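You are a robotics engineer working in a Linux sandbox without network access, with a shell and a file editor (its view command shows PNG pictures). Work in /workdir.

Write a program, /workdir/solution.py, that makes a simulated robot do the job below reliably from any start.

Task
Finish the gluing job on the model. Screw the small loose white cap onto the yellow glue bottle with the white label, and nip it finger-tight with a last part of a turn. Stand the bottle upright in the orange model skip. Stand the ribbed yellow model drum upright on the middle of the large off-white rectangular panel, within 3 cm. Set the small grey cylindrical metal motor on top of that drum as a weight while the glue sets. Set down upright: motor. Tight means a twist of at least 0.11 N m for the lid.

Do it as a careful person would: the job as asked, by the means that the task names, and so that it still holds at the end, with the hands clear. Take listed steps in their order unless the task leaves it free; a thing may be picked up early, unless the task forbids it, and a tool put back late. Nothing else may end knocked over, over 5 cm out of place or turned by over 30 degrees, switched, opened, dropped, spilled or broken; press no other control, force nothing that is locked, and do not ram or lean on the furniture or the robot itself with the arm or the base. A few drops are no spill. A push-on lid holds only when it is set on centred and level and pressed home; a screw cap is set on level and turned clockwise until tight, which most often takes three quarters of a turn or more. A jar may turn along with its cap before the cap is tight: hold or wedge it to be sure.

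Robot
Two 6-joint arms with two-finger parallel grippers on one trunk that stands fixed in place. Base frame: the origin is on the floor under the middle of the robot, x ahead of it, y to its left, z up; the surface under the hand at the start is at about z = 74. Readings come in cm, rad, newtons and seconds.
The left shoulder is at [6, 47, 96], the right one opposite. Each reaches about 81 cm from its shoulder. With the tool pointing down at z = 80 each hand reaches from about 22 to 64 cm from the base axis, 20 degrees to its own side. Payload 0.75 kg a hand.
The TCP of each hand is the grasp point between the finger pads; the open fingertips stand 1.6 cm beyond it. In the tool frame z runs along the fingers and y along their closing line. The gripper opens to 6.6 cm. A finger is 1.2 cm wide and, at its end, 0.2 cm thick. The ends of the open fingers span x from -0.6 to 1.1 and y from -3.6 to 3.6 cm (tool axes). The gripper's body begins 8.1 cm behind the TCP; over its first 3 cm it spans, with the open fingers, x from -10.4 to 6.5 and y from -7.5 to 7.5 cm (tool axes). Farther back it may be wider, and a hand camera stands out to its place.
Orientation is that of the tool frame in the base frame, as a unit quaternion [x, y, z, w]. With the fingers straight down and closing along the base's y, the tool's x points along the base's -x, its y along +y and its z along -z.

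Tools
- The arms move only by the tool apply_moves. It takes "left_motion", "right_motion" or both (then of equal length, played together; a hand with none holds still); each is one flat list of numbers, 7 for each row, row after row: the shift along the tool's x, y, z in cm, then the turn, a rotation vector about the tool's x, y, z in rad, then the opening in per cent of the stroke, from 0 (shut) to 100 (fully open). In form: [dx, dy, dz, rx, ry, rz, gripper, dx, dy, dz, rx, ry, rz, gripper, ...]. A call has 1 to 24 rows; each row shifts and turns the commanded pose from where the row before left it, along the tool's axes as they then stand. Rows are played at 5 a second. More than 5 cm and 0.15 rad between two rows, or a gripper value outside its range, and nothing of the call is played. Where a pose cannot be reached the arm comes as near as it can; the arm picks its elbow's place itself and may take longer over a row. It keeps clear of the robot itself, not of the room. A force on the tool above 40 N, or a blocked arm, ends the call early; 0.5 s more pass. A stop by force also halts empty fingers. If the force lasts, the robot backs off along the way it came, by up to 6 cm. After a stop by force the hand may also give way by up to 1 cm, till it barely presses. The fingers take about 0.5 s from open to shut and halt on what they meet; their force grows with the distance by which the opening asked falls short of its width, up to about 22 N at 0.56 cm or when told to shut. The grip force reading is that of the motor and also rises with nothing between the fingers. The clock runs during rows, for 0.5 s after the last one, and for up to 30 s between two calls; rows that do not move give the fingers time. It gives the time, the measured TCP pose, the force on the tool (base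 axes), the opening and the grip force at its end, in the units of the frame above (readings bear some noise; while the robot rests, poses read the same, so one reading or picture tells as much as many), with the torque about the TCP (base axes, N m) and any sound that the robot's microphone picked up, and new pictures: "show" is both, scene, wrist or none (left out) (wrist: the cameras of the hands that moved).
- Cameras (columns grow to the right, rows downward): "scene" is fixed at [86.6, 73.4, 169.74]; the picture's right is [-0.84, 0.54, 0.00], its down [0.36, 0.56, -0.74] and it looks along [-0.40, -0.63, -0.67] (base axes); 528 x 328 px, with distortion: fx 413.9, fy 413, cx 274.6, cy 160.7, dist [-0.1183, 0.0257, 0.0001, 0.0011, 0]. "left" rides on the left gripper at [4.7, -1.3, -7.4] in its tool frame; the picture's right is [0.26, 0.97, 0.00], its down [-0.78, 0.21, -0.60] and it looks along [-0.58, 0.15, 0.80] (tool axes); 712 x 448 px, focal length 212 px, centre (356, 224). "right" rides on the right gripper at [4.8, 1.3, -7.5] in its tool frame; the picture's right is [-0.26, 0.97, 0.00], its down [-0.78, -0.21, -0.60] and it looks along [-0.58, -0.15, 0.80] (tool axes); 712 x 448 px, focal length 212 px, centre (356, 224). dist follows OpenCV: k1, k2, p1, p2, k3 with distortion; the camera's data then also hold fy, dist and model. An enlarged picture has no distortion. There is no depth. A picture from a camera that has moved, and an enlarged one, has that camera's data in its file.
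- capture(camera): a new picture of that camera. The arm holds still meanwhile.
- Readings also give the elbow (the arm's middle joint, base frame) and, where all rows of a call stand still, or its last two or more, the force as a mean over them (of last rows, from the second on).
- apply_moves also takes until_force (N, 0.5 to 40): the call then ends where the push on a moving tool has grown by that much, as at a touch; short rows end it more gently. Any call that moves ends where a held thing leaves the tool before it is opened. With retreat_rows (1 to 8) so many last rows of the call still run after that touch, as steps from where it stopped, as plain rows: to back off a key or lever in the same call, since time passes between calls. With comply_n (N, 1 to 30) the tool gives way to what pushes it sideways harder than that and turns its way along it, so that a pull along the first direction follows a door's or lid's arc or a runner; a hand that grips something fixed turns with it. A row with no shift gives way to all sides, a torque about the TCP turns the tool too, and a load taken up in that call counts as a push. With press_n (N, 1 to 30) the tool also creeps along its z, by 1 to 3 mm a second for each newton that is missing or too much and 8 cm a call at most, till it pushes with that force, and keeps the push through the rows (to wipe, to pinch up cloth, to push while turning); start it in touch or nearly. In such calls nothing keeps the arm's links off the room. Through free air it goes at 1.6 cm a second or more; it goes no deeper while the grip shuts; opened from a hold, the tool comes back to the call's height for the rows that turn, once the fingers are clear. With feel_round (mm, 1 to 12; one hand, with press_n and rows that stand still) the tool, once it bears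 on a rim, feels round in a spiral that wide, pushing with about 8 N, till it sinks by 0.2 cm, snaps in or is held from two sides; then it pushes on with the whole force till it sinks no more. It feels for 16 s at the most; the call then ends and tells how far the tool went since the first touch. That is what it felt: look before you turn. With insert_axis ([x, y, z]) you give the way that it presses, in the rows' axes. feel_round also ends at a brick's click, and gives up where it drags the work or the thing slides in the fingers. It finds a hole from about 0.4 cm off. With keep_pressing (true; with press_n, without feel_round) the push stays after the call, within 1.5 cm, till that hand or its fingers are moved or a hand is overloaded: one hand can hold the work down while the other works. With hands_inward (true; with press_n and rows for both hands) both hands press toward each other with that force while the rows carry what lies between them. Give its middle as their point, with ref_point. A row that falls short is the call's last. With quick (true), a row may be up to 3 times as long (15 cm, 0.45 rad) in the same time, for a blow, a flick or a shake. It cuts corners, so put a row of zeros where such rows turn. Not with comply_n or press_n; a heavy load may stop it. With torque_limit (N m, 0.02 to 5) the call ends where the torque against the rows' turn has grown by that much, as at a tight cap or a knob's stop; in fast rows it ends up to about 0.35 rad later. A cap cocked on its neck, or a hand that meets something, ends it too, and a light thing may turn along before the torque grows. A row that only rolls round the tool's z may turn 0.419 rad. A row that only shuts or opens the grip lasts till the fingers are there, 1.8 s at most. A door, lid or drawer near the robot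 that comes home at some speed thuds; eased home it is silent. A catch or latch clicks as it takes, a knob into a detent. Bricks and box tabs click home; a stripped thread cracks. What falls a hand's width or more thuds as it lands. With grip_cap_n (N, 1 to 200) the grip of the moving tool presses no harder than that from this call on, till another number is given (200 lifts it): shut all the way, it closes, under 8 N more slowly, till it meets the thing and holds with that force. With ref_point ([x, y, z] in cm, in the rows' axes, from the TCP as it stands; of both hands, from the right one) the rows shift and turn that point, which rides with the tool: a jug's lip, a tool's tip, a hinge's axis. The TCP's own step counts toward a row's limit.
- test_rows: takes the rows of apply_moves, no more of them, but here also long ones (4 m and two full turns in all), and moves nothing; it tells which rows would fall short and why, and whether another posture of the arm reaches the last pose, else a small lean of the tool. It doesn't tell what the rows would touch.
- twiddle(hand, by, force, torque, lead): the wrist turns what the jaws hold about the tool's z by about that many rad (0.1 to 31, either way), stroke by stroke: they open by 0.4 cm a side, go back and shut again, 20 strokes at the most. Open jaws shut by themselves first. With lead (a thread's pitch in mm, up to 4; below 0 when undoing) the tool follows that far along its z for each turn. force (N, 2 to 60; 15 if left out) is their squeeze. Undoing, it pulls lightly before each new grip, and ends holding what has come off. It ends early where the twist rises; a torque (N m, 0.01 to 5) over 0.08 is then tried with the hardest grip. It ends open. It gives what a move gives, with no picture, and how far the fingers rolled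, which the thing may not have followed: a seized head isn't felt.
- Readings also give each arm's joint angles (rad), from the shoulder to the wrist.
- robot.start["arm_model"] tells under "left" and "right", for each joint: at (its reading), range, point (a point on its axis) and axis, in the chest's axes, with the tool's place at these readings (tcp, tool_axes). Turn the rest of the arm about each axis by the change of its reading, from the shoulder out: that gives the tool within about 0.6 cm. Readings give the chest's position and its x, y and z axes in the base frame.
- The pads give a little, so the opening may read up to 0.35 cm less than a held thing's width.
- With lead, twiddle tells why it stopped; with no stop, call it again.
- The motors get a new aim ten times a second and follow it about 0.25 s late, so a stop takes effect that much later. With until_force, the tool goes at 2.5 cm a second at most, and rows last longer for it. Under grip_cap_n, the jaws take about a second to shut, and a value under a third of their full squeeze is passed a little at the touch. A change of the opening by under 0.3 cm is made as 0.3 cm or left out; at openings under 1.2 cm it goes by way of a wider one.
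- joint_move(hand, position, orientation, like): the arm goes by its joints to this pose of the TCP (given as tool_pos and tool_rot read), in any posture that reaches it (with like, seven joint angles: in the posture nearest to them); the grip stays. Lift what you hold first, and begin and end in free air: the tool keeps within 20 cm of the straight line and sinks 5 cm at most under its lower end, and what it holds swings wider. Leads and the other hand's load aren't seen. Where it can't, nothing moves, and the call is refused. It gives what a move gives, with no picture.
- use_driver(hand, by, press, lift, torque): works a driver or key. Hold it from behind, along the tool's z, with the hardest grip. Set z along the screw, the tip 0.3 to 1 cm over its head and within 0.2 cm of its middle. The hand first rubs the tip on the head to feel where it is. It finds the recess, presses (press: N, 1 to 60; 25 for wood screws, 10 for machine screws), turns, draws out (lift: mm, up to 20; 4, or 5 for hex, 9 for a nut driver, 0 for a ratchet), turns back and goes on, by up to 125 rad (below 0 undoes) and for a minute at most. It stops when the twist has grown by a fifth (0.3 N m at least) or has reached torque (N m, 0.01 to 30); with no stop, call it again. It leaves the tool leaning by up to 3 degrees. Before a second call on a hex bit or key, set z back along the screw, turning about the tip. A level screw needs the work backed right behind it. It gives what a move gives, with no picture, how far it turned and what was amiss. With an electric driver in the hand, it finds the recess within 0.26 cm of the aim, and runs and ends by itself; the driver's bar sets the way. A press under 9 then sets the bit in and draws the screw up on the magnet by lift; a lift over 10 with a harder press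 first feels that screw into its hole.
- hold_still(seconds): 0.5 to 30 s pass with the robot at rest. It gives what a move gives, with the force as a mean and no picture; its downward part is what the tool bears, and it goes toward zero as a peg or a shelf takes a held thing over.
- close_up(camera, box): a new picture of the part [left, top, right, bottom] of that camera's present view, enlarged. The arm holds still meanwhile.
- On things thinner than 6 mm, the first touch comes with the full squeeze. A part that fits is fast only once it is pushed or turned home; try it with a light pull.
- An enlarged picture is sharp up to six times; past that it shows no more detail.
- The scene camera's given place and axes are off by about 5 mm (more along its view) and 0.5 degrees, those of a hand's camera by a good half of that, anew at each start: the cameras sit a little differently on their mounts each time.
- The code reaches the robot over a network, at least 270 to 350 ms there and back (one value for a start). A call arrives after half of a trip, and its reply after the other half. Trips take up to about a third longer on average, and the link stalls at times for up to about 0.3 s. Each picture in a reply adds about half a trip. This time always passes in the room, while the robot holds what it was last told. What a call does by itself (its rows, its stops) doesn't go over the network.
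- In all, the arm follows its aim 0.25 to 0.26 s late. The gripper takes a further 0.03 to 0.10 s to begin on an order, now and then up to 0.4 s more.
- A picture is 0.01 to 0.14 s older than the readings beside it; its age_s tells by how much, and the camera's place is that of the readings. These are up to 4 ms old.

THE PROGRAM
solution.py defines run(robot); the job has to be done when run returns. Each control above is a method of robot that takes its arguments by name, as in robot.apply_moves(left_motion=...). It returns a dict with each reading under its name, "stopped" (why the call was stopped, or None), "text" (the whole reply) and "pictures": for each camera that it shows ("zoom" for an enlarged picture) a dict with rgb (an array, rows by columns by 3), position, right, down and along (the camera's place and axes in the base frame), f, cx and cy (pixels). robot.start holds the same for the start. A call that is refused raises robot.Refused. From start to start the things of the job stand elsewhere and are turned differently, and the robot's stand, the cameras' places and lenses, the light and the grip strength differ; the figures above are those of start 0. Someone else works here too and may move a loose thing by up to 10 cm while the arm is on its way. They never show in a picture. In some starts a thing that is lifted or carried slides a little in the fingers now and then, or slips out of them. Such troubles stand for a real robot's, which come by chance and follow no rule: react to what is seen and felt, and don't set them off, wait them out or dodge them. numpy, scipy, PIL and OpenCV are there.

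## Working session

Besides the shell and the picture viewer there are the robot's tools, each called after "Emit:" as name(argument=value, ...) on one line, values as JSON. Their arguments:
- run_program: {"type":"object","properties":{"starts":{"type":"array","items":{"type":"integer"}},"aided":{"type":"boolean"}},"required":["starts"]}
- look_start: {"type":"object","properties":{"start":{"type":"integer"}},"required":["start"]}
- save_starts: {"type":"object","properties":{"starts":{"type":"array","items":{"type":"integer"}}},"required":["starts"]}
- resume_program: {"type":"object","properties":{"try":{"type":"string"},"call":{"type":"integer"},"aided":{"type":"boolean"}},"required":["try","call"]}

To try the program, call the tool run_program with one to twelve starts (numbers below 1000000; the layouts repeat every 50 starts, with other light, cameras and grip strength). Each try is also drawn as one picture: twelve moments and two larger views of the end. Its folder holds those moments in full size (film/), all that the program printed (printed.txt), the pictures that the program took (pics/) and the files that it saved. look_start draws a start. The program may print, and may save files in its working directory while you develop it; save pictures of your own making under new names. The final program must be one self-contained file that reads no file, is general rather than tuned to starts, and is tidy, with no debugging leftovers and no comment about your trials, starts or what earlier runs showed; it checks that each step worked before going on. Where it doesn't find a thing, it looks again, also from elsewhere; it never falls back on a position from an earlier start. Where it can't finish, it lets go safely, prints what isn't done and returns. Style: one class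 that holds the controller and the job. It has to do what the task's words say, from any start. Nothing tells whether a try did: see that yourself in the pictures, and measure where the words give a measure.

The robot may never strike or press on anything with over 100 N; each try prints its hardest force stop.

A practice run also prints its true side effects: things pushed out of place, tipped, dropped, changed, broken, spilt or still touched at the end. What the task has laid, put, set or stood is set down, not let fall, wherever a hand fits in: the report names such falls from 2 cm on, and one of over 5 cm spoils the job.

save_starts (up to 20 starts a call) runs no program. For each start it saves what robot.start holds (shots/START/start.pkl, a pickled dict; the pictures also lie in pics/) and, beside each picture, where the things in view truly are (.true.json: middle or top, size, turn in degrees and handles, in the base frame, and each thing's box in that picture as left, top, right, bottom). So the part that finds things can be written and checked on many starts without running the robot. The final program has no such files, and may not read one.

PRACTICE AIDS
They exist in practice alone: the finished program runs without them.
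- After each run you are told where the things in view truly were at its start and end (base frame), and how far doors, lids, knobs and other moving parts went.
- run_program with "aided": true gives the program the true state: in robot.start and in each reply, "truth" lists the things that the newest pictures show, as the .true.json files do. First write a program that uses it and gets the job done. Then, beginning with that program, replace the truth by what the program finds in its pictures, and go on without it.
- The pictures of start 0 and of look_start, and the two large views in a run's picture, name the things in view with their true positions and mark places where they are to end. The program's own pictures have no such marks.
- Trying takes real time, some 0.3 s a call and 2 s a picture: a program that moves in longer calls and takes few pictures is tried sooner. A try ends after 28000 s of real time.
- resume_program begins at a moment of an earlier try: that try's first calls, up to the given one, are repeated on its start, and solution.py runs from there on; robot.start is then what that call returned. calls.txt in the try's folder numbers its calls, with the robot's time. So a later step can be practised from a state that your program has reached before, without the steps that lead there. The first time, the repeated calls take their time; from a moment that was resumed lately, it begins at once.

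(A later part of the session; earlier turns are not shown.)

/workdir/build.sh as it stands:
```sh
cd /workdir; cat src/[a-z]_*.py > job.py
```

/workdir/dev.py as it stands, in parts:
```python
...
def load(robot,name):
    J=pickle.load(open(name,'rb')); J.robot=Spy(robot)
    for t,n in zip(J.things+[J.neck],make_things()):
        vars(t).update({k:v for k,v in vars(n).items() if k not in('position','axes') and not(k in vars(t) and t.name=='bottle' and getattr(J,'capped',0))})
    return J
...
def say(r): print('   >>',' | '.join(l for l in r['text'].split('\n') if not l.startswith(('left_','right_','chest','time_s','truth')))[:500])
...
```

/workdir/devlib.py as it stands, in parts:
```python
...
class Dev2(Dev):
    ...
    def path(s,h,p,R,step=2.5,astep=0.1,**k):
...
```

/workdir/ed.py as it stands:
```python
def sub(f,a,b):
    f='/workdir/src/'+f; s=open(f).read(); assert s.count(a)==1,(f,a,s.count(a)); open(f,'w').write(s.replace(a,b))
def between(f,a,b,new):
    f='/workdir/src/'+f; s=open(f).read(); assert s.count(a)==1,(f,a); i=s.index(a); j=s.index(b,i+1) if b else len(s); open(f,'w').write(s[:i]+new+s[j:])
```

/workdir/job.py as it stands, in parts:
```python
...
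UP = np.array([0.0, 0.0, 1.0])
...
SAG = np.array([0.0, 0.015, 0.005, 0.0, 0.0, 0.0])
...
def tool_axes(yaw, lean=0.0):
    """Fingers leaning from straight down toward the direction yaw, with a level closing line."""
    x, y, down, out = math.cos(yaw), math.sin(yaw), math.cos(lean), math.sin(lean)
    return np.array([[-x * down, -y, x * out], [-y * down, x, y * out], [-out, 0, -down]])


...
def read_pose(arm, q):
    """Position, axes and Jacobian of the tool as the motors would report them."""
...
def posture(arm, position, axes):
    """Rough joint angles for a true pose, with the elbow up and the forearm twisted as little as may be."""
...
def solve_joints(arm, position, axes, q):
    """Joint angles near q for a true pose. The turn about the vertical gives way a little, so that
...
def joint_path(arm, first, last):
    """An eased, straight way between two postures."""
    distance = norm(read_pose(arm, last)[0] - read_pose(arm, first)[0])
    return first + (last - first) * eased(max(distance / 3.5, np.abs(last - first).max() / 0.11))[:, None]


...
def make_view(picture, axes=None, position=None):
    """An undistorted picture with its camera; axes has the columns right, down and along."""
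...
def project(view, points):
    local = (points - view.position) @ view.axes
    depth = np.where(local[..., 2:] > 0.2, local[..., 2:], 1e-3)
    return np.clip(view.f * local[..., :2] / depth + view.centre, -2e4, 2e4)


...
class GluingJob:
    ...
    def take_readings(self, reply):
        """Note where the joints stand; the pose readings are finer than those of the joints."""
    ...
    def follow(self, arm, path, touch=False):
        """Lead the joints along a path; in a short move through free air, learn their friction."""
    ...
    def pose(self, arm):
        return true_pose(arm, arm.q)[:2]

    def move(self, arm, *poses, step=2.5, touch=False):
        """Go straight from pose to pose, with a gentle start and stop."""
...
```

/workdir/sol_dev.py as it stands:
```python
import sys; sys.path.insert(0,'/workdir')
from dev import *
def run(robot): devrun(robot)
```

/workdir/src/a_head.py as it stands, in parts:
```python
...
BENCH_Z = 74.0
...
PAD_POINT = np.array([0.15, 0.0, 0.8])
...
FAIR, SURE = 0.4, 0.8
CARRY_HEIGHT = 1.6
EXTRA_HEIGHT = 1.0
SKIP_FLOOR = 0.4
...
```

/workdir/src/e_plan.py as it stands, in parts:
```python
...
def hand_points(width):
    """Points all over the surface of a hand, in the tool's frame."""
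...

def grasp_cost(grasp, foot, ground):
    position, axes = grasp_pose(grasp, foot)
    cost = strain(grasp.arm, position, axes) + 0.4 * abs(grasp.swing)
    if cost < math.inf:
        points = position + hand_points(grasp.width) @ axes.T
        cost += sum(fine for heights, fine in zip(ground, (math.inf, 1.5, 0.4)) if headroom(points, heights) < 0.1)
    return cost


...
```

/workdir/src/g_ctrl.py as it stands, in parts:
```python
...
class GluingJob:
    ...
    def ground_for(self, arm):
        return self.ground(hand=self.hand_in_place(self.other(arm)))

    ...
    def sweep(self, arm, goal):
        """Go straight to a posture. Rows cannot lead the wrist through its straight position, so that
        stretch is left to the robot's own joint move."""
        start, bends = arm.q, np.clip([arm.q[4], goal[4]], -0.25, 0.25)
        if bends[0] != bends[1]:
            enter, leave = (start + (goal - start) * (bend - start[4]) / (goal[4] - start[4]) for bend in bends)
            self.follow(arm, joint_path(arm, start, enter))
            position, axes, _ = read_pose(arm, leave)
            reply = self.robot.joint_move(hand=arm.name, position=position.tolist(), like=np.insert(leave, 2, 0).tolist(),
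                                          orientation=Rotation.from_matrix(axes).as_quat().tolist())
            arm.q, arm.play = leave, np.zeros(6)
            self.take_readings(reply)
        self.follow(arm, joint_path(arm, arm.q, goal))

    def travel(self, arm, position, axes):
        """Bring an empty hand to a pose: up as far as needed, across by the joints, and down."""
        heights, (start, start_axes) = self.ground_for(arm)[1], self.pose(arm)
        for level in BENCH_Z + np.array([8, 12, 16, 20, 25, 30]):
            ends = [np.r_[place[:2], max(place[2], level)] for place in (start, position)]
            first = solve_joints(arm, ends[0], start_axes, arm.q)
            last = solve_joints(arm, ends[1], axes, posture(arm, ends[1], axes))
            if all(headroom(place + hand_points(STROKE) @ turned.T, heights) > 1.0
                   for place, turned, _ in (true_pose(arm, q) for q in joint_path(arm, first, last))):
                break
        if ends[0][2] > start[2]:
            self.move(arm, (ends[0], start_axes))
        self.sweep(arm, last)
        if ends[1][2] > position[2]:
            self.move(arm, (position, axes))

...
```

```bash
cd /workdir && cat > solution.py <<'EOF'
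import sys; sys.path.insert(0,'/workdir')
from dev import *
def run(robot):
    J=load(robot,'/workdir/runs/037_start50/J193.pkl'); R=J.robot; arm=J.left
    np.set_printoptions(precision=3)
    J.move(arm,(J.pose(arm)[0]+12*UP,J.pose(arm)[1]))
    A=(np.array([45,0,95.]),tool_axes(-0.9,1.0)); B=(np.array([36,8,95.]),tool_axes(-0.9,0.0))
    for mode in ('old','req','meas'):
      for P in (B,A):
        goal=solve_joints(arm,*P,posture(arm,*P))
        start, bends = arm.q, np.clip([arm.q[4], goal[4]], -0.25, 0.25)
        enter, leave = (start + (goal - start) * (bend - start[4]) / (goal[4] - start[4]) for bend in bends)
        J.follow(arm, joint_path(arm, start, enter)); e0=arm.q-enter
        position, axes, _ = read_pose(arm, leave)
        reply = R.joint_move(hand=arm.name, position=position.tolist(), like=np.insert(leave, 2, 0).tolist(), orientation=Rotation.from_matrix(axes).as_quat().tolist())
        arm.q, arm.play = leave, (SAG if mode=='req' else np.zeros(6))
        J.take_readings(reply); e1=arm.q-leave; q1=arm.q
        if mode=='meas': arm.play=SAG
        if mode=='old' and P is B: say(reply)
        J.follow(arm, joint_path(arm, arm.q, goal),touch=True)
        print(mode,'enter',e0,'jm',e1,'end',arm.q-goal,'pos',J.pose(arm)[0]-P[0])
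        J.follow(arm, joint_path(arm, arm.q, goal+0.03)); J.follow(arm, joint_path(arm, arm.q, goal))
    print(arm.band)
EOF
```

```text
(no output)
```

Emit:
resume_program(try="037_start50", call=193, aided=true)

```text
start 50: the program ran to its end; ended at 444 s after 31 calls; force stops 0; side effects: none; picture: runs/039_start50/film.png
truly, at the start (base frame, cm): glue bottle middle [37.6, -4.4, 78.9], turned -98.0 degrees; model skip middle [58.0, -19.5, 76.3], turned 0.0 degrees; yellow model drum middle [49.9, -6.7, 77.1], turned -100.0 degrees; spare floor panel middle [42.2, 15.5, 74.4], turned -7.0 degrees; drive motor middle [31.9, 3.3, 76.8], turned -26.0 degrees; lid middle [49.0, 2.0, 74.8], turned -90.0 degrees
truly, at the end (base frame, cm): glue bottle middle [58.1, -19.3, 79.3], turned -123.0 degrees; model skip middle [58.0, -19.5, 76.3], turned 0.0 degrees; yellow model drum middle [42.4, 15.4, 77.9], turned -91.0 degrees; spare floor panel middle [42.2, 15.5, 74.4], turned -7.0 degrees; drive motor middle [31.9, 3.3, 76.8], turned -26.0 degrees; lid middle [58.1, -19.3, 83.7], turned 100.0 degrees; stray screw middle [53.0, 15.5, 74.2], turned -35.0 degrees; yellow duster middle [67.3, -4.4, 74.0], its own corners [[57.3, 6.0, 74.1], [56.7, -13.8, 74.1], [76.6, -14.4, 74.2], [77.2, 5.3, 74.1]], 100% lying open; paint brush middle [66.4, 9.1, 74.5], turned 5.0 degrees; paint stirrer middle [69.1, 13.4, 74.4], turned -10.0 degrees; near cab door middle [27.5, -74.5, 89.9], turned to 0.0 degrees (shut 0.0, open 80.0); cup of nuts middle [70.5, -18.5, 77.0], turned -90.0 degrees; model timber middle [66.0, -27.5, 74.7], turned -104.0 degrees; far cab door middle [44.9, -74.5, 89.9], turned to 0.0 degrees (shut 0.0, open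 80.0); spare wheel middle [57.0, -44.5, 75.1], turned -90.0 degrees; paint pot middle [79.5, 14.0, 76.3], turned -90.0 degrees
truly, parts that move: near cab door turns from 0 (shut) to 80 (open) degrees: 0 at the start, 0 to 0 on the way, 0 at the end; far cab door turns from 0 (shut) to 80 (open) degrees: 0 at the start, 0 to 0 on the way, 0 at the end; truck front wheels turns from 0 (shut) to 360 (open) degrees: -0 at the start, -0 to -0 on the way, -0 at the end
   >> 
old enter [ 0.004 -0.001 -0.    -0.003  0.001 -0.005] jm [-0.001  0.     0.007  0.01  -0.001 -0.013] end [-0.     0.021  0.013 -0.009 -0.003  0.001] pos [-0.024  0.38  -1.437]
old enter [ 0.003 -0.002  0.003 -0.018  0.001  0.023] jm [ 0.004  0.006 -0.002  0.008  0.012 -0.009] end [ 0.001  0.006  0.006  0.021  0.    -0.021] pos [-0.184  0.077 -0.648]
req enter [-0.001 -0.002 -0.    -0.004 -0.002 -0.   ] jm [-0.004  0.004  0.019 -0.    -0.011 -0.004] end [ 0.001  0.004  0.006  0.003 -0.    -0.004] pos [-0.16   0.065 -0.374]
req enter [ 0.002 -0.002  0.001 -0.005  0.01   0.004] jm [ 0.004  0.007 -0.001  0.012  0.013 -0.013] end [-0.001  0.007  0.006  0.018  0.002 -0.017] pos [-0.073  0.181 -0.726]
meas enter [-0.    -0.001 -0.     0.001 -0.002 -0.002] jm [-0.003  0.005  0.015 -0.012 -0.004  0.011] end [ 0.002  0.008 -0.01  -0.002  0.003 -0.008] pos [ 0.044 -0.168 -0.118]
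meas enter [ 0.002 -0.002  0.004  0.007  0.004 -0.005] jm [ 0.003  0.006  0.002  0.055  0.006 -0.054] end [-0.005  0.004  0.002 -0.056 -0.003  0.057] pos [ 0.26   0.253 -0.302]
[0.004 0.021 0.004 0.004 0.005 0.003]
```

```bash
cd /workdir && grep -A28 '== deliver drum' runs/037_start51/log.txt | cut -c1-190; python3 - <<'EOF'
from ed import *
sub('g_ctrl.py','''            arm.q, arm.play = leave, np.zeros(6)
''','''            arm.q, arm.play = leave, SAG
''')
sub('g_ctrl.py','''        heights, (start, start_axes) = self.ground_for(arm)[1], self.pose(arm)
        for level in BENCH_Z + np.array([8, 12, 16, 20, 25, 30]):''','''        heights, (start, start_axes) = self.ground_for(arm)[2], self.pose(arm)
        for level in BENCH_Z + np.array([10, 13, 16, 19, 22, 26, 30]):''')
sub('g_ctrl.py','''heights) > 1.0
''','''heights) > TRAVEL_HEIGHT
''')
sub('a_head.py','CARRY_HEIGHT = 1.6\n','TRAVEL_HEIGHT = 4.0\nCARRY_HEIGHT = 1.6\n')
sub('e_plan.py','''def grasp_cost(grasp, foot, ground):
''','''def grasp_cost(grasp, foot, ground):
    """How awkward a grasp is, and how near the hand and its camera's line of sight come to other things."""
''')
sub('e_plan.py','''        points = position + hand_points(grasp.width) @ axes.T
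''','''        points = position + np.vstack([hand_points(grasp.width), np.linspace(PAD_POINT, grasp.arm.camera, 9)]) @ axes.T
''')
EOF
sh build.sh; cp sol_dev.py solution.py
```

```text
== deliver drum call 156 t 335.4
== transfer drum   panel call 156 t 335.4
   drum l l28 c2.4 [ 29. -16.]>[39. 16.]
== pick_up drum  call 157 t 340.6
  look 31 call 159 left [ 28.54 -15.12  82.76] shift [ 0.07 -0.11 -0.16] 0.3deg
    seen drum [ 28.54 -15.86  74.  ] d [0.03 0.07] true [29.2, -15.1, 77.1]
  look 32 call 163 left [ 28.45 -15.62  79.93] shift [ 0.01  0.04 -0.02] 0.1deg
    seen drum [ 28.55 -15.87  74.  ] d [ 0.01 -0.01] true [29.2, -15.1, 77.1]
      truth 169 yellow model drum [29.0, -15.1, 77.1] > [29.1, -15.2, 79.1] tilt 0
  look 33 call 170 left [ 28.34 -15.57  80.52] shift [0.03 0.03 0.07] 0.0deg
    load drum [1.85 0.04 3.99] d [ 0.08  0.04 -0.13] tilt [ 0.24 -0.29] z 76.13 true [76.0, 82.3] 0 score 0.98 w 4.09 all [0.97, 0.98]
== carry   panel call 170 t 363.0
      truth 171 yellow model drum [29.1, -15.2, 79.1] > [32.9, -4.2, 79.2] tilt 1
  look 34 call 172 left [32.07 -4.46 80.6 ] shift [-0.08  0.18  0.04] 0.1deg
    load drum [1.85 0.05 4.  ] d [0.   0.   0.01] tilt [-0.32  0.06] z 76.21 true [76.0, 82.4] 1 score 0.98 w 4.09 all [0.98, 0.98]
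      truth 173 yellow model drum [32.8, -4.2, 79.2] > [36.4, 6.7, 80.9] tilt 1
  look 35 call 174 left [35.66  6.52 82.31] shift [0.05 0.08 0.07] 0.2deg
    load drum [1.87 0.05 4.06] d [0.02 0.01 0.06] tilt [0.29 0.47] z 77.85 true [77.7, 84.1] 1 score 0.98 w 4.09 all [0.98, 0.98]
      truth 175 yellow model drum [36.4, 6.8, 80.9] > [39.4, 16.4, 80.5] tilt 2
  look 36 call 176 left [38.59 16.2  81.95] shift [0.01 0.1  0.02] 0.3deg
    load drum [1.82 0.05 4.01] d [-0.05 -0.01 -0.05] tilt [-0.99 -0.91] z 77.56 true [77.3, 83.8] 2 score 0.98 w 4.09 all [0.98, 0.98]
    seen panel [38.95 15.87 74.  ] d [0.05 0.07] true [39.3, 16.4, 74.4]
== set_down   call 176 t 374.7
      truth 178 yellow model drum [39.2, 16.6, 79.8] > [39.5, 16.2, 80.8] tilt 0
      truth 179 yellow model drum [39.5, 16.2, 80.8] > [39.5, 16.2, 78.2] tilt 0
  look 37 call 180 left [38.7  16.   79.59] shift [ 0.01 -0.01 -0.07] 0.1deg
    load drum [1.82 0.05 4.01] d [0. 0. 0.] tilt [-0.07 -0.05] z 75.19 true [75.0, 81.4] 1 score 0.76 w 4.09 all [0.87, 0.76]
  look 38 call 186 left [39.17 15.64 85.02] shift [-0.   -0.    0.11] 0.2deg
    seen drum [39.4  15.42 74.8 ] d [ 0.08 -0.09] true [39.9, 15.8, 77.9]
```

```bash
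cd /workdir && python3 - <<'EOF'
from dev import *
import glob,json
from PIL import Image
fs=sorted(glob.glob('runs/037_start50/pics/*.png')); fs=[f for f in fs if 210<int(f.split('/')[-1][:3])<254 or 0]
print(len(fs),fs[:3],len(glob.glob('runs/037_start50/pics/*.png')))
allf=sorted(glob.glob('runs/037_start50/pics/*.png'))
tiles=[]
for f in allf[-18:]:
    d=json.load(open(f[:-4]+'.json')); d['rgb']=np.array(Image.open(f).convert('RGB')); v=make_view(d); c=np.array([42.6,13.5,76.9]); p=project(v,c); z=(c-v.position)@v.axes[:,2]; r=int(6*v.f/z)
    if z>2 and 0<p[0]<v.size[0] and 0<p[1]<v.size[1]:
        t=cv2.getRectSubPix(v.rgb,(2*r,2*r),tuple(map(float,p))); tiles.append(cv2.resize(t,(240,240),interpolation=cv2.INTER_CUBIC))
while len(tiles)%5: tiles.append(tiles[0]*0)
cv2.imwrite('v/a.png',np.vstack([np.hstack(tiles[i:i+5]) for i in range(0,len(tiles),5)])[...,::-1])
EOF
```

```text
12 ['runs/037_start50/pics/213_left.png', 'runs/037_start50/pics/215_left.png', 'runs/037_start50/pics/217_left.png'] 133
```

View /workdir/v/a.png

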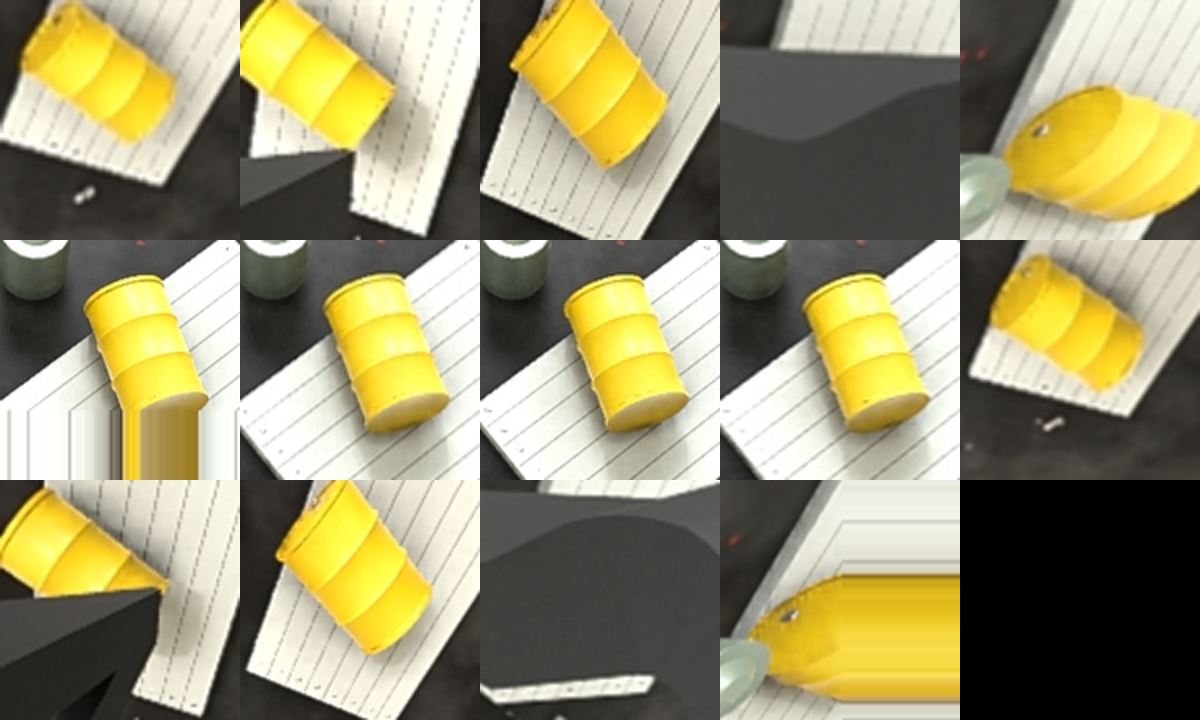

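```bash
cd /workdir && ls && wc -l src/*.py && cat src/a_head.py src/b_arm.py
```

```text
__pycache__
build.sh
calib1.py
calib2.py
colstat.py
data
dataset.py
dev.py
devlib.py
ed.py
fing.py
fing2.py
fing3.py
job.py
loads.py
mont.py
mont_s.py
offl.py
ortho.py
pics
reg.py
runs
shots
sol_dev.py
solution.py
src
src_bak1
start0
t1.py
t10.py
t11.py
t12.py
t13.py
t14.py
t15.py
t16.py
t17.py
t18.py
t19.py
t2.py
t20.py
t21.py
t22.py
t23.py
t3.py
t4.py
t5.py
t6.py
t7.py
t8.py
t9.py
tab.py
v
views.pkl
  124 src/a_head.py
  122 src/b_arm.py
  200 src/c_view.py
  182 src/d_thing.py
   87 src/e_plan.py
  298 src/g_ctrl.py
  222 src/h_job.py
  158 src/i_cap.py
   92 src/j_main.py
 1485 total
"""Cap the glue bottle, stand it in the skip, and stack drum and motor on the panel.

The readings of the hands are some degrees and millimetres off, so all work is done in the frame of
a map of the bench top: each hand picture is matched to the bench's texture, which gives the hand's
true pose, and the things are measured by fitting their outlines in those pictures.
Lengths are in cm, angles in rad.
"""
import collections
import contextlib
import functools
import itertools
import math
from types import SimpleNamespace

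import cv2
import numpy as np
from scipy import ndimage
from scipy.optimize import least_squares, minimize
from scipy.spatial.transform import Rotation

BENCH_Z = 74.0
UP = np.array([0.0, 0.0, 1.0])
WORK_MIDDLE = np.array([42.0, 0.0, BENCH_Z])

# The map of the bench top: its corner, the side of a cell and the number of cells.
MAP_CORNER = np.array([16.0, -48.0])
MAP_CELL = 0.125
MAP_SHAPE = (480, 768)
BENCH_TINT = np.array([1.08, 1.01, 0.91])

# The arms. JOINT_PLAY is how far friction lets each joint trail its aim, SAG how far weight pulls it past.
JOINTS = [0, 1, 3, 4, 5, 6]
JOINT_PLAY = np.array([0.002, 0.02, 0.008, 0.003, 0.004, 0.002])
SAG = np.array([0.0, 0.015, 0.005, 0.0, 0.0, 0.0])
POSE_ERROR = np.array([0.03, 0.012, 0.012, 0.04, 0.04, 0.02, 0.6, 0.6, 0.4, 0.008, 0.008, 0.008])
STROKE = 6.6
FINGERTIP = 1.55
ARM_LENGTH = 60.6
ELBOW_OFFSET = 0.196
WRIST_LENGTH = 20.0

# The point of the pads, in the tool's frame, that is put on a thing's axis, and the rest of the hand.
PAD_POINT = np.array([0.15, 0.0, 0.8])
HAND_BOXES = [((-3.5, -7.8, -10.5), (3.1, 7.8, -6.9)), ((-11.2, -2.4, -13.8), (-3.2, 2.4, -9.2)),
              ((2.8, -2.9, -10.0), (6.7, 2.9, -6.4)), ((-3.6, -3.6, -25.0), (3.6, 3.6, -10.0))]
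LEANS = np.radians([0, 10, -12, 20, -24, 28, 35, 42])
SWINGS = np.radians(sorted(range(-90, 91, 15), key=abs))
MARGINS = (0.6, 1.4, 2.4)
# The corners of the room round its own platform that the robot keeps its hands out of.
PLATFORM = np.array(list(itertools.product((0.0, 17.0), (-60.0, 60.0), (BENCH_Z, 85.0))))

# Places of the left hand, mirrored for the right one: at rest, and to look at the bench (x, y, lean).
PARK = np.array([24.0, 40.0, 100.0])
LOOKOUTS = [(27, 9, 0.0), (36, 24, 0.0), (44, 11, 0.15)]
LOOKOUT_Z = 102.0
SCENE_TILES = list(itertools.product([(21, 45), (43, 66)], [(-38, -11), (-13, 13), (11, 38)]))
SEARCH_AREA = np.array([27.0, 45.0])
# Scores of a fit: good enough for a thing where it is expected, and beyond doubt.
FAIR, SURE = 0.4, 0.8
TRAVEL_HEIGHT = 4.0
CARRY_HEIGHT = 1.6
EXTRA_HEIGHT = 1.0
SKIP_FLOOR = 0.4
RELAY_COST = 2.5
ELBOW_ROOM = 11.0
MOST_STEPS = 30
MOST_REPEATS = 4

# Capping: how the other hand holds the bottle, and how far the cap's hand may roll beside it.
HOLD_LEAN = math.radians(79)
HOLD_HEIGHT = 6.0
NECK_TOP = 9.8
CAP_DEPTH = 1.0
FREE_ROLL = 0.6
STOP_TORQUE = 0.15
NIP_TORQUE = 0.24

# Edges of a finger as the hand's camera sees them, with y counted outward from the pad's tip:
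# two ends, and the stretch between them that is in view.
PAD_EDGES = [((-0.1, 0.0, 1.55), (-2.47, 0.66, -4.97), 0.03, 0.95, 24),
             ((0.91, 0.0, 1.55), (-0.1, 0.0, 1.55), 0.15, 0.85, 8)]
NEAR_BACK_EDGE = ((0.91, 0.16, 1.55), (1.61, 2.31, -2.9), 0.05, 0.7, 16)
FAR_BACK_EDGE = ((0.91, 0.05, 1.55), (1.54, 2.77, -2.78), 0.05, 0.7, 16)
# Sections through a finger: z, x from and to, y from and to.
FINGER_SECTIONS = [(1.55, -0.1, 0.9, 0.0, 0.2), (-3.0, -1.8, 1.6, 0.45, 2.4), (-4.3, -2.4, 2.25, 0.6, 2.9),
                   (-5.4, -3.0, 2.4, 0.65, 3.0), (-7.0, -3.0, 2.2, 0.7, 2.9), (-8.1, -2.6, 2.0, 0.7, 2.9)]


def turn(vector):
    """The rotation matrix of a rotation vector."""
    angle = math.sqrt(float(np.dot(vector, vector)))
    if angle < 1e-12:
        return np.eye(3)
    x, y, z = np.asarray(vector) / angle
    cross = np.array([[0, -z, y], [z, 0, -x], [-y, x, 0]])
    return np.eye(3) + math.sin(angle) * cross + (1 - math.cos(angle)) * cross @ cross


def turn_vector(matrix):
    return Rotation.from_matrix(matrix).as_rotvec()


def norm(vectors):
    return np.linalg.norm(vectors, axis=-1)


def ramp(values, low, high):
    return np.clip((values - low) / (high - low), 0.0, 1.0)


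def wrap(angle):
    return (angle + math.pi) % (2 * math.pi) - math.pi


def on_bench(xy, height=0.0):
    xy = np.asarray(xy, float)[..., :2]
    return np.concatenate([xy, np.full(xy.shape[:-1] + (1,), BENCH_Z + height)], axis=-1)


def tool_axes(yaw, lean=0.0):
    """Fingers leaning from straight down toward the direction yaw, with a level closing line."""
    x, y, down, out = math.cos(yaw), math.sin(yaw), math.cos(lean), math.sin(lean)
    return np.array([[-x * down, -y, x * out], [-y * down, x, y * out], [-out, 0, -down]])


# ---------------------------------------------------------------------------------------------
# Arms

def make_arm(name, start):
    model = start["arm_model"][name]
    chest, chest_axes = np.array(start["chest position"]), np.array(start["chest axes"])
    axes = np.array(model["axis"])[JOINTS] @ chest_axes
    points = chest + np.array(model["point"])[JOINTS] @ chest_axes
    return SimpleNamespace(
        name=name, side=1 if name == "left" else -1,
        rest=np.array(model["at"])[JOINTS], limits=np.array(model["range"])[JOINTS] + [[0.04, -0.04]],
        axes=axes / norm(axes)[:, None], points=points, shoulder=points[1],
        tcp=chest + np.array(model["tcp"]) @ chest_axes,
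        tcp_axes=Rotation.from_matrix((np.array(model["tool_axes"]) @ chest_axes).T).as_matrix(),
        error=np.zeros(12), error_cov=np.diag(POSE_ERROR ** 2), seen_at=None,
        q=None, play=np.zeros(6), band=JOINT_PLAY, opening=STROKE, width=STROKE, camera=None, camera_axes=None,
        held=None, grasp=None, load=None, load_axes=None)


def read_pose(arm, q):
    """Position, axes and Jacobian of the tool as the motors would report them."""
    spin, shift, points, axes = np.eye(3), np.zeros(3), [], []
    for point, axis, angle in zip(arm.points, arm.axes, q - arm.rest):
        points.append(spin @ point + shift)
        axes.append(spin @ axis)
        step = turn(axis * angle)
        spin, shift = spin @ step, shift + spin @ (point - step @ point)
    position, axes = spin @ arm.tcp + shift, np.array(axes)
    return position, spin @ arm.tcp_axes, np.vstack([np.cross(axes, position - points).T, axes.T])


def true_pose(arm, q):
    """The same in the map's frame, with the estimated joint offsets and shift of the frame."""
    position, axes, jacobian = read_pose(arm, q + arm.error[:6])
    spin = turn(arm.error[9:])
    return WORK_MIDDLE + spin @ (position - WORK_MIDDLE) + arm.error[6:9], spin @ axes, jacobian


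def posture(arm, position, axes):
    """Rough joint angles for a true pose, with the elbow up and the forearm twisted as little as may be."""
    wrist = position - WRIST_LENGTH * axes[:, 2] - arm.shoulder - arm.error[6:9]
    length, heading = math.hypot(*wrist), math.atan2(wrist[1], wrist[0])
    rise, fold = math.asin(wrist[2] / length), math.acos(min(1.0, length / ARM_LENGTH))
    down, aside, along = axes[:, 2] @ tool_axes(heading, math.pi / 2 + rise - fold)
    return np.array([heading * arm.axes[0, 2], math.pi / 2 - ELBOW_OFFSET - rise - fold, 2 * fold + ELBOW_OFFSET,
                     math.atan(-aside * arm.side / (down + math.copysign(0.03, down))), math.atan2(down, along), 0.0])


def solve_joints(arm, position, axes, q):
    """Joint angles near q for a true pose. The turn about the vertical gives way a little, so that
    a straight wrist need not spin round."""
    weights = np.array([10, 10, 10, 100, 100, 10.0])
    calm = np.array([0, 0, 0, 1.5, 0, 0])
    q = q.copy()
    for _ in range(40):
        now, now_axes, jacobian = true_pose(arm, q)
        miss = np.r_[position - now, turn_vector(axes @ now_axes.T)] * weights
        jacobian = jacobian * weights[:, None]
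        step = np.linalg.solve(jacobian.T @ jacobian + np.diag(calm ** 2 + 0.5), jacobian.T @ miss - calm ** 2 * q)
        q = np.clip(q + step / max(1.0, np.abs(step).max() / 0.25), *arm.limits.T)
        if np.abs(step).max() < 1e-4:
            break
    return q


def learn_pose(arm, view, view_cov):
    """Kalman update of the arm's error from the measured pose of its camera."""
    position = true_pose(arm, arm.q)[0]
    moved = 1.0 if arm.seen_at is None else min(1.0, 0.15 + norm(position - arm.seen_at) / 15)
    arm.error_cov = arm.error_cov + np.diag(np.r_[[0.003] * 6, [0.12] * 3, [0.001] * 3] ** 2) * moved
    arm.seen_at = position
    before = arm.error.copy()
    for _ in range(3):
        position, axes, jacobian = true_pose(arm, arm.q)
        lever = axes @ arm.camera
        slope = np.zeros((6, 12))
        slope[:3, :6] = jacobian[:3] + np.cross(jacobian[3:].T, lever).T
        slope[3:, :6] = jacobian[3:]
        slope[:3, 6:9] = slope[3:, 9:] = np.eye(3)
        slope[:3, 9:] = np.cross(np.eye(3), position + lever - WORK_MIDDLE).T
        miss = np.r_[view.position - position - lever, turn_vector(view.axes @ (axes @ arm.camera_axes).T)]
        gain = arm.error_cov @ slope.T @ np.linalg.inv(slope @ arm.error_cov @ slope.T + view_cov)
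        arm.error = before + gain @ (miss + slope @ (arm.error - before))
    arm.error_cov = (np.eye(12) - gain @ slope) @ arm.error_cov


def rows_along(arm, path):
    """Rows that lead the joints along a path, each aimed ahead by its friction. Also gives that lead at
    the end, and how far each joint has by then gone in its last direction."""
    q, play, run, rows = arm.q, arm.play, np.zeros(6), []
    position, axes, _ = read_pose(arm, q + play)
    for goal in path:
        run = np.where(run * (goal - q) < 0, 0, run) + goal - q
        q, play = goal, play + (arm.band * np.sign(run) - play) * ramp(np.abs(run), 0.0005, 0.002)
        new_position, new_axes, _ = read_pose(arm, q + play)
        shift, spin = new_position - position, turn_vector(axes.T @ new_axes)
        parts = int(max(norm(shift) / 4.8, norm(spin) / 0.145)) + 1
        for part in range(parts):
            rows.append([*(shift / parts) @ axes @ turn(spin * part / parts), *(spin / parts)])
        position, axes = new_position, new_axes
    return rows, play, run


def eased(length):
    """Fractions of a way that is so many full steps long, with a gentle start and stop."""
    count = max(1, math.ceil(length + min(2.0, length)))
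    steps = np.minimum(np.minimum(np.arange(count) + 1, count - np.arange(count)), 3.0)
    return np.cumsum(steps) / steps.sum()


def joint_path(arm, first, last):
    """An eased, straight way between two postures."""
    distance = norm(read_pose(arm, last)[0] - read_pose(arm, first)[0])
    return first + (last - first) * eased(max(distance / 3.5, np.abs(last - first).max() / 0.11))[:, None]


def finger_corners(width):
    """For each finger the corners of its sections, in the tool's frame."""
    return [np.array([[[x, side * (width / 2 + y), z] for x in (x0, x1) for y in (y0, y1)]
                      for z, x0, x1, y0, y1 in FINGER_SECTIONS]) for side in (-1, 1)]
```

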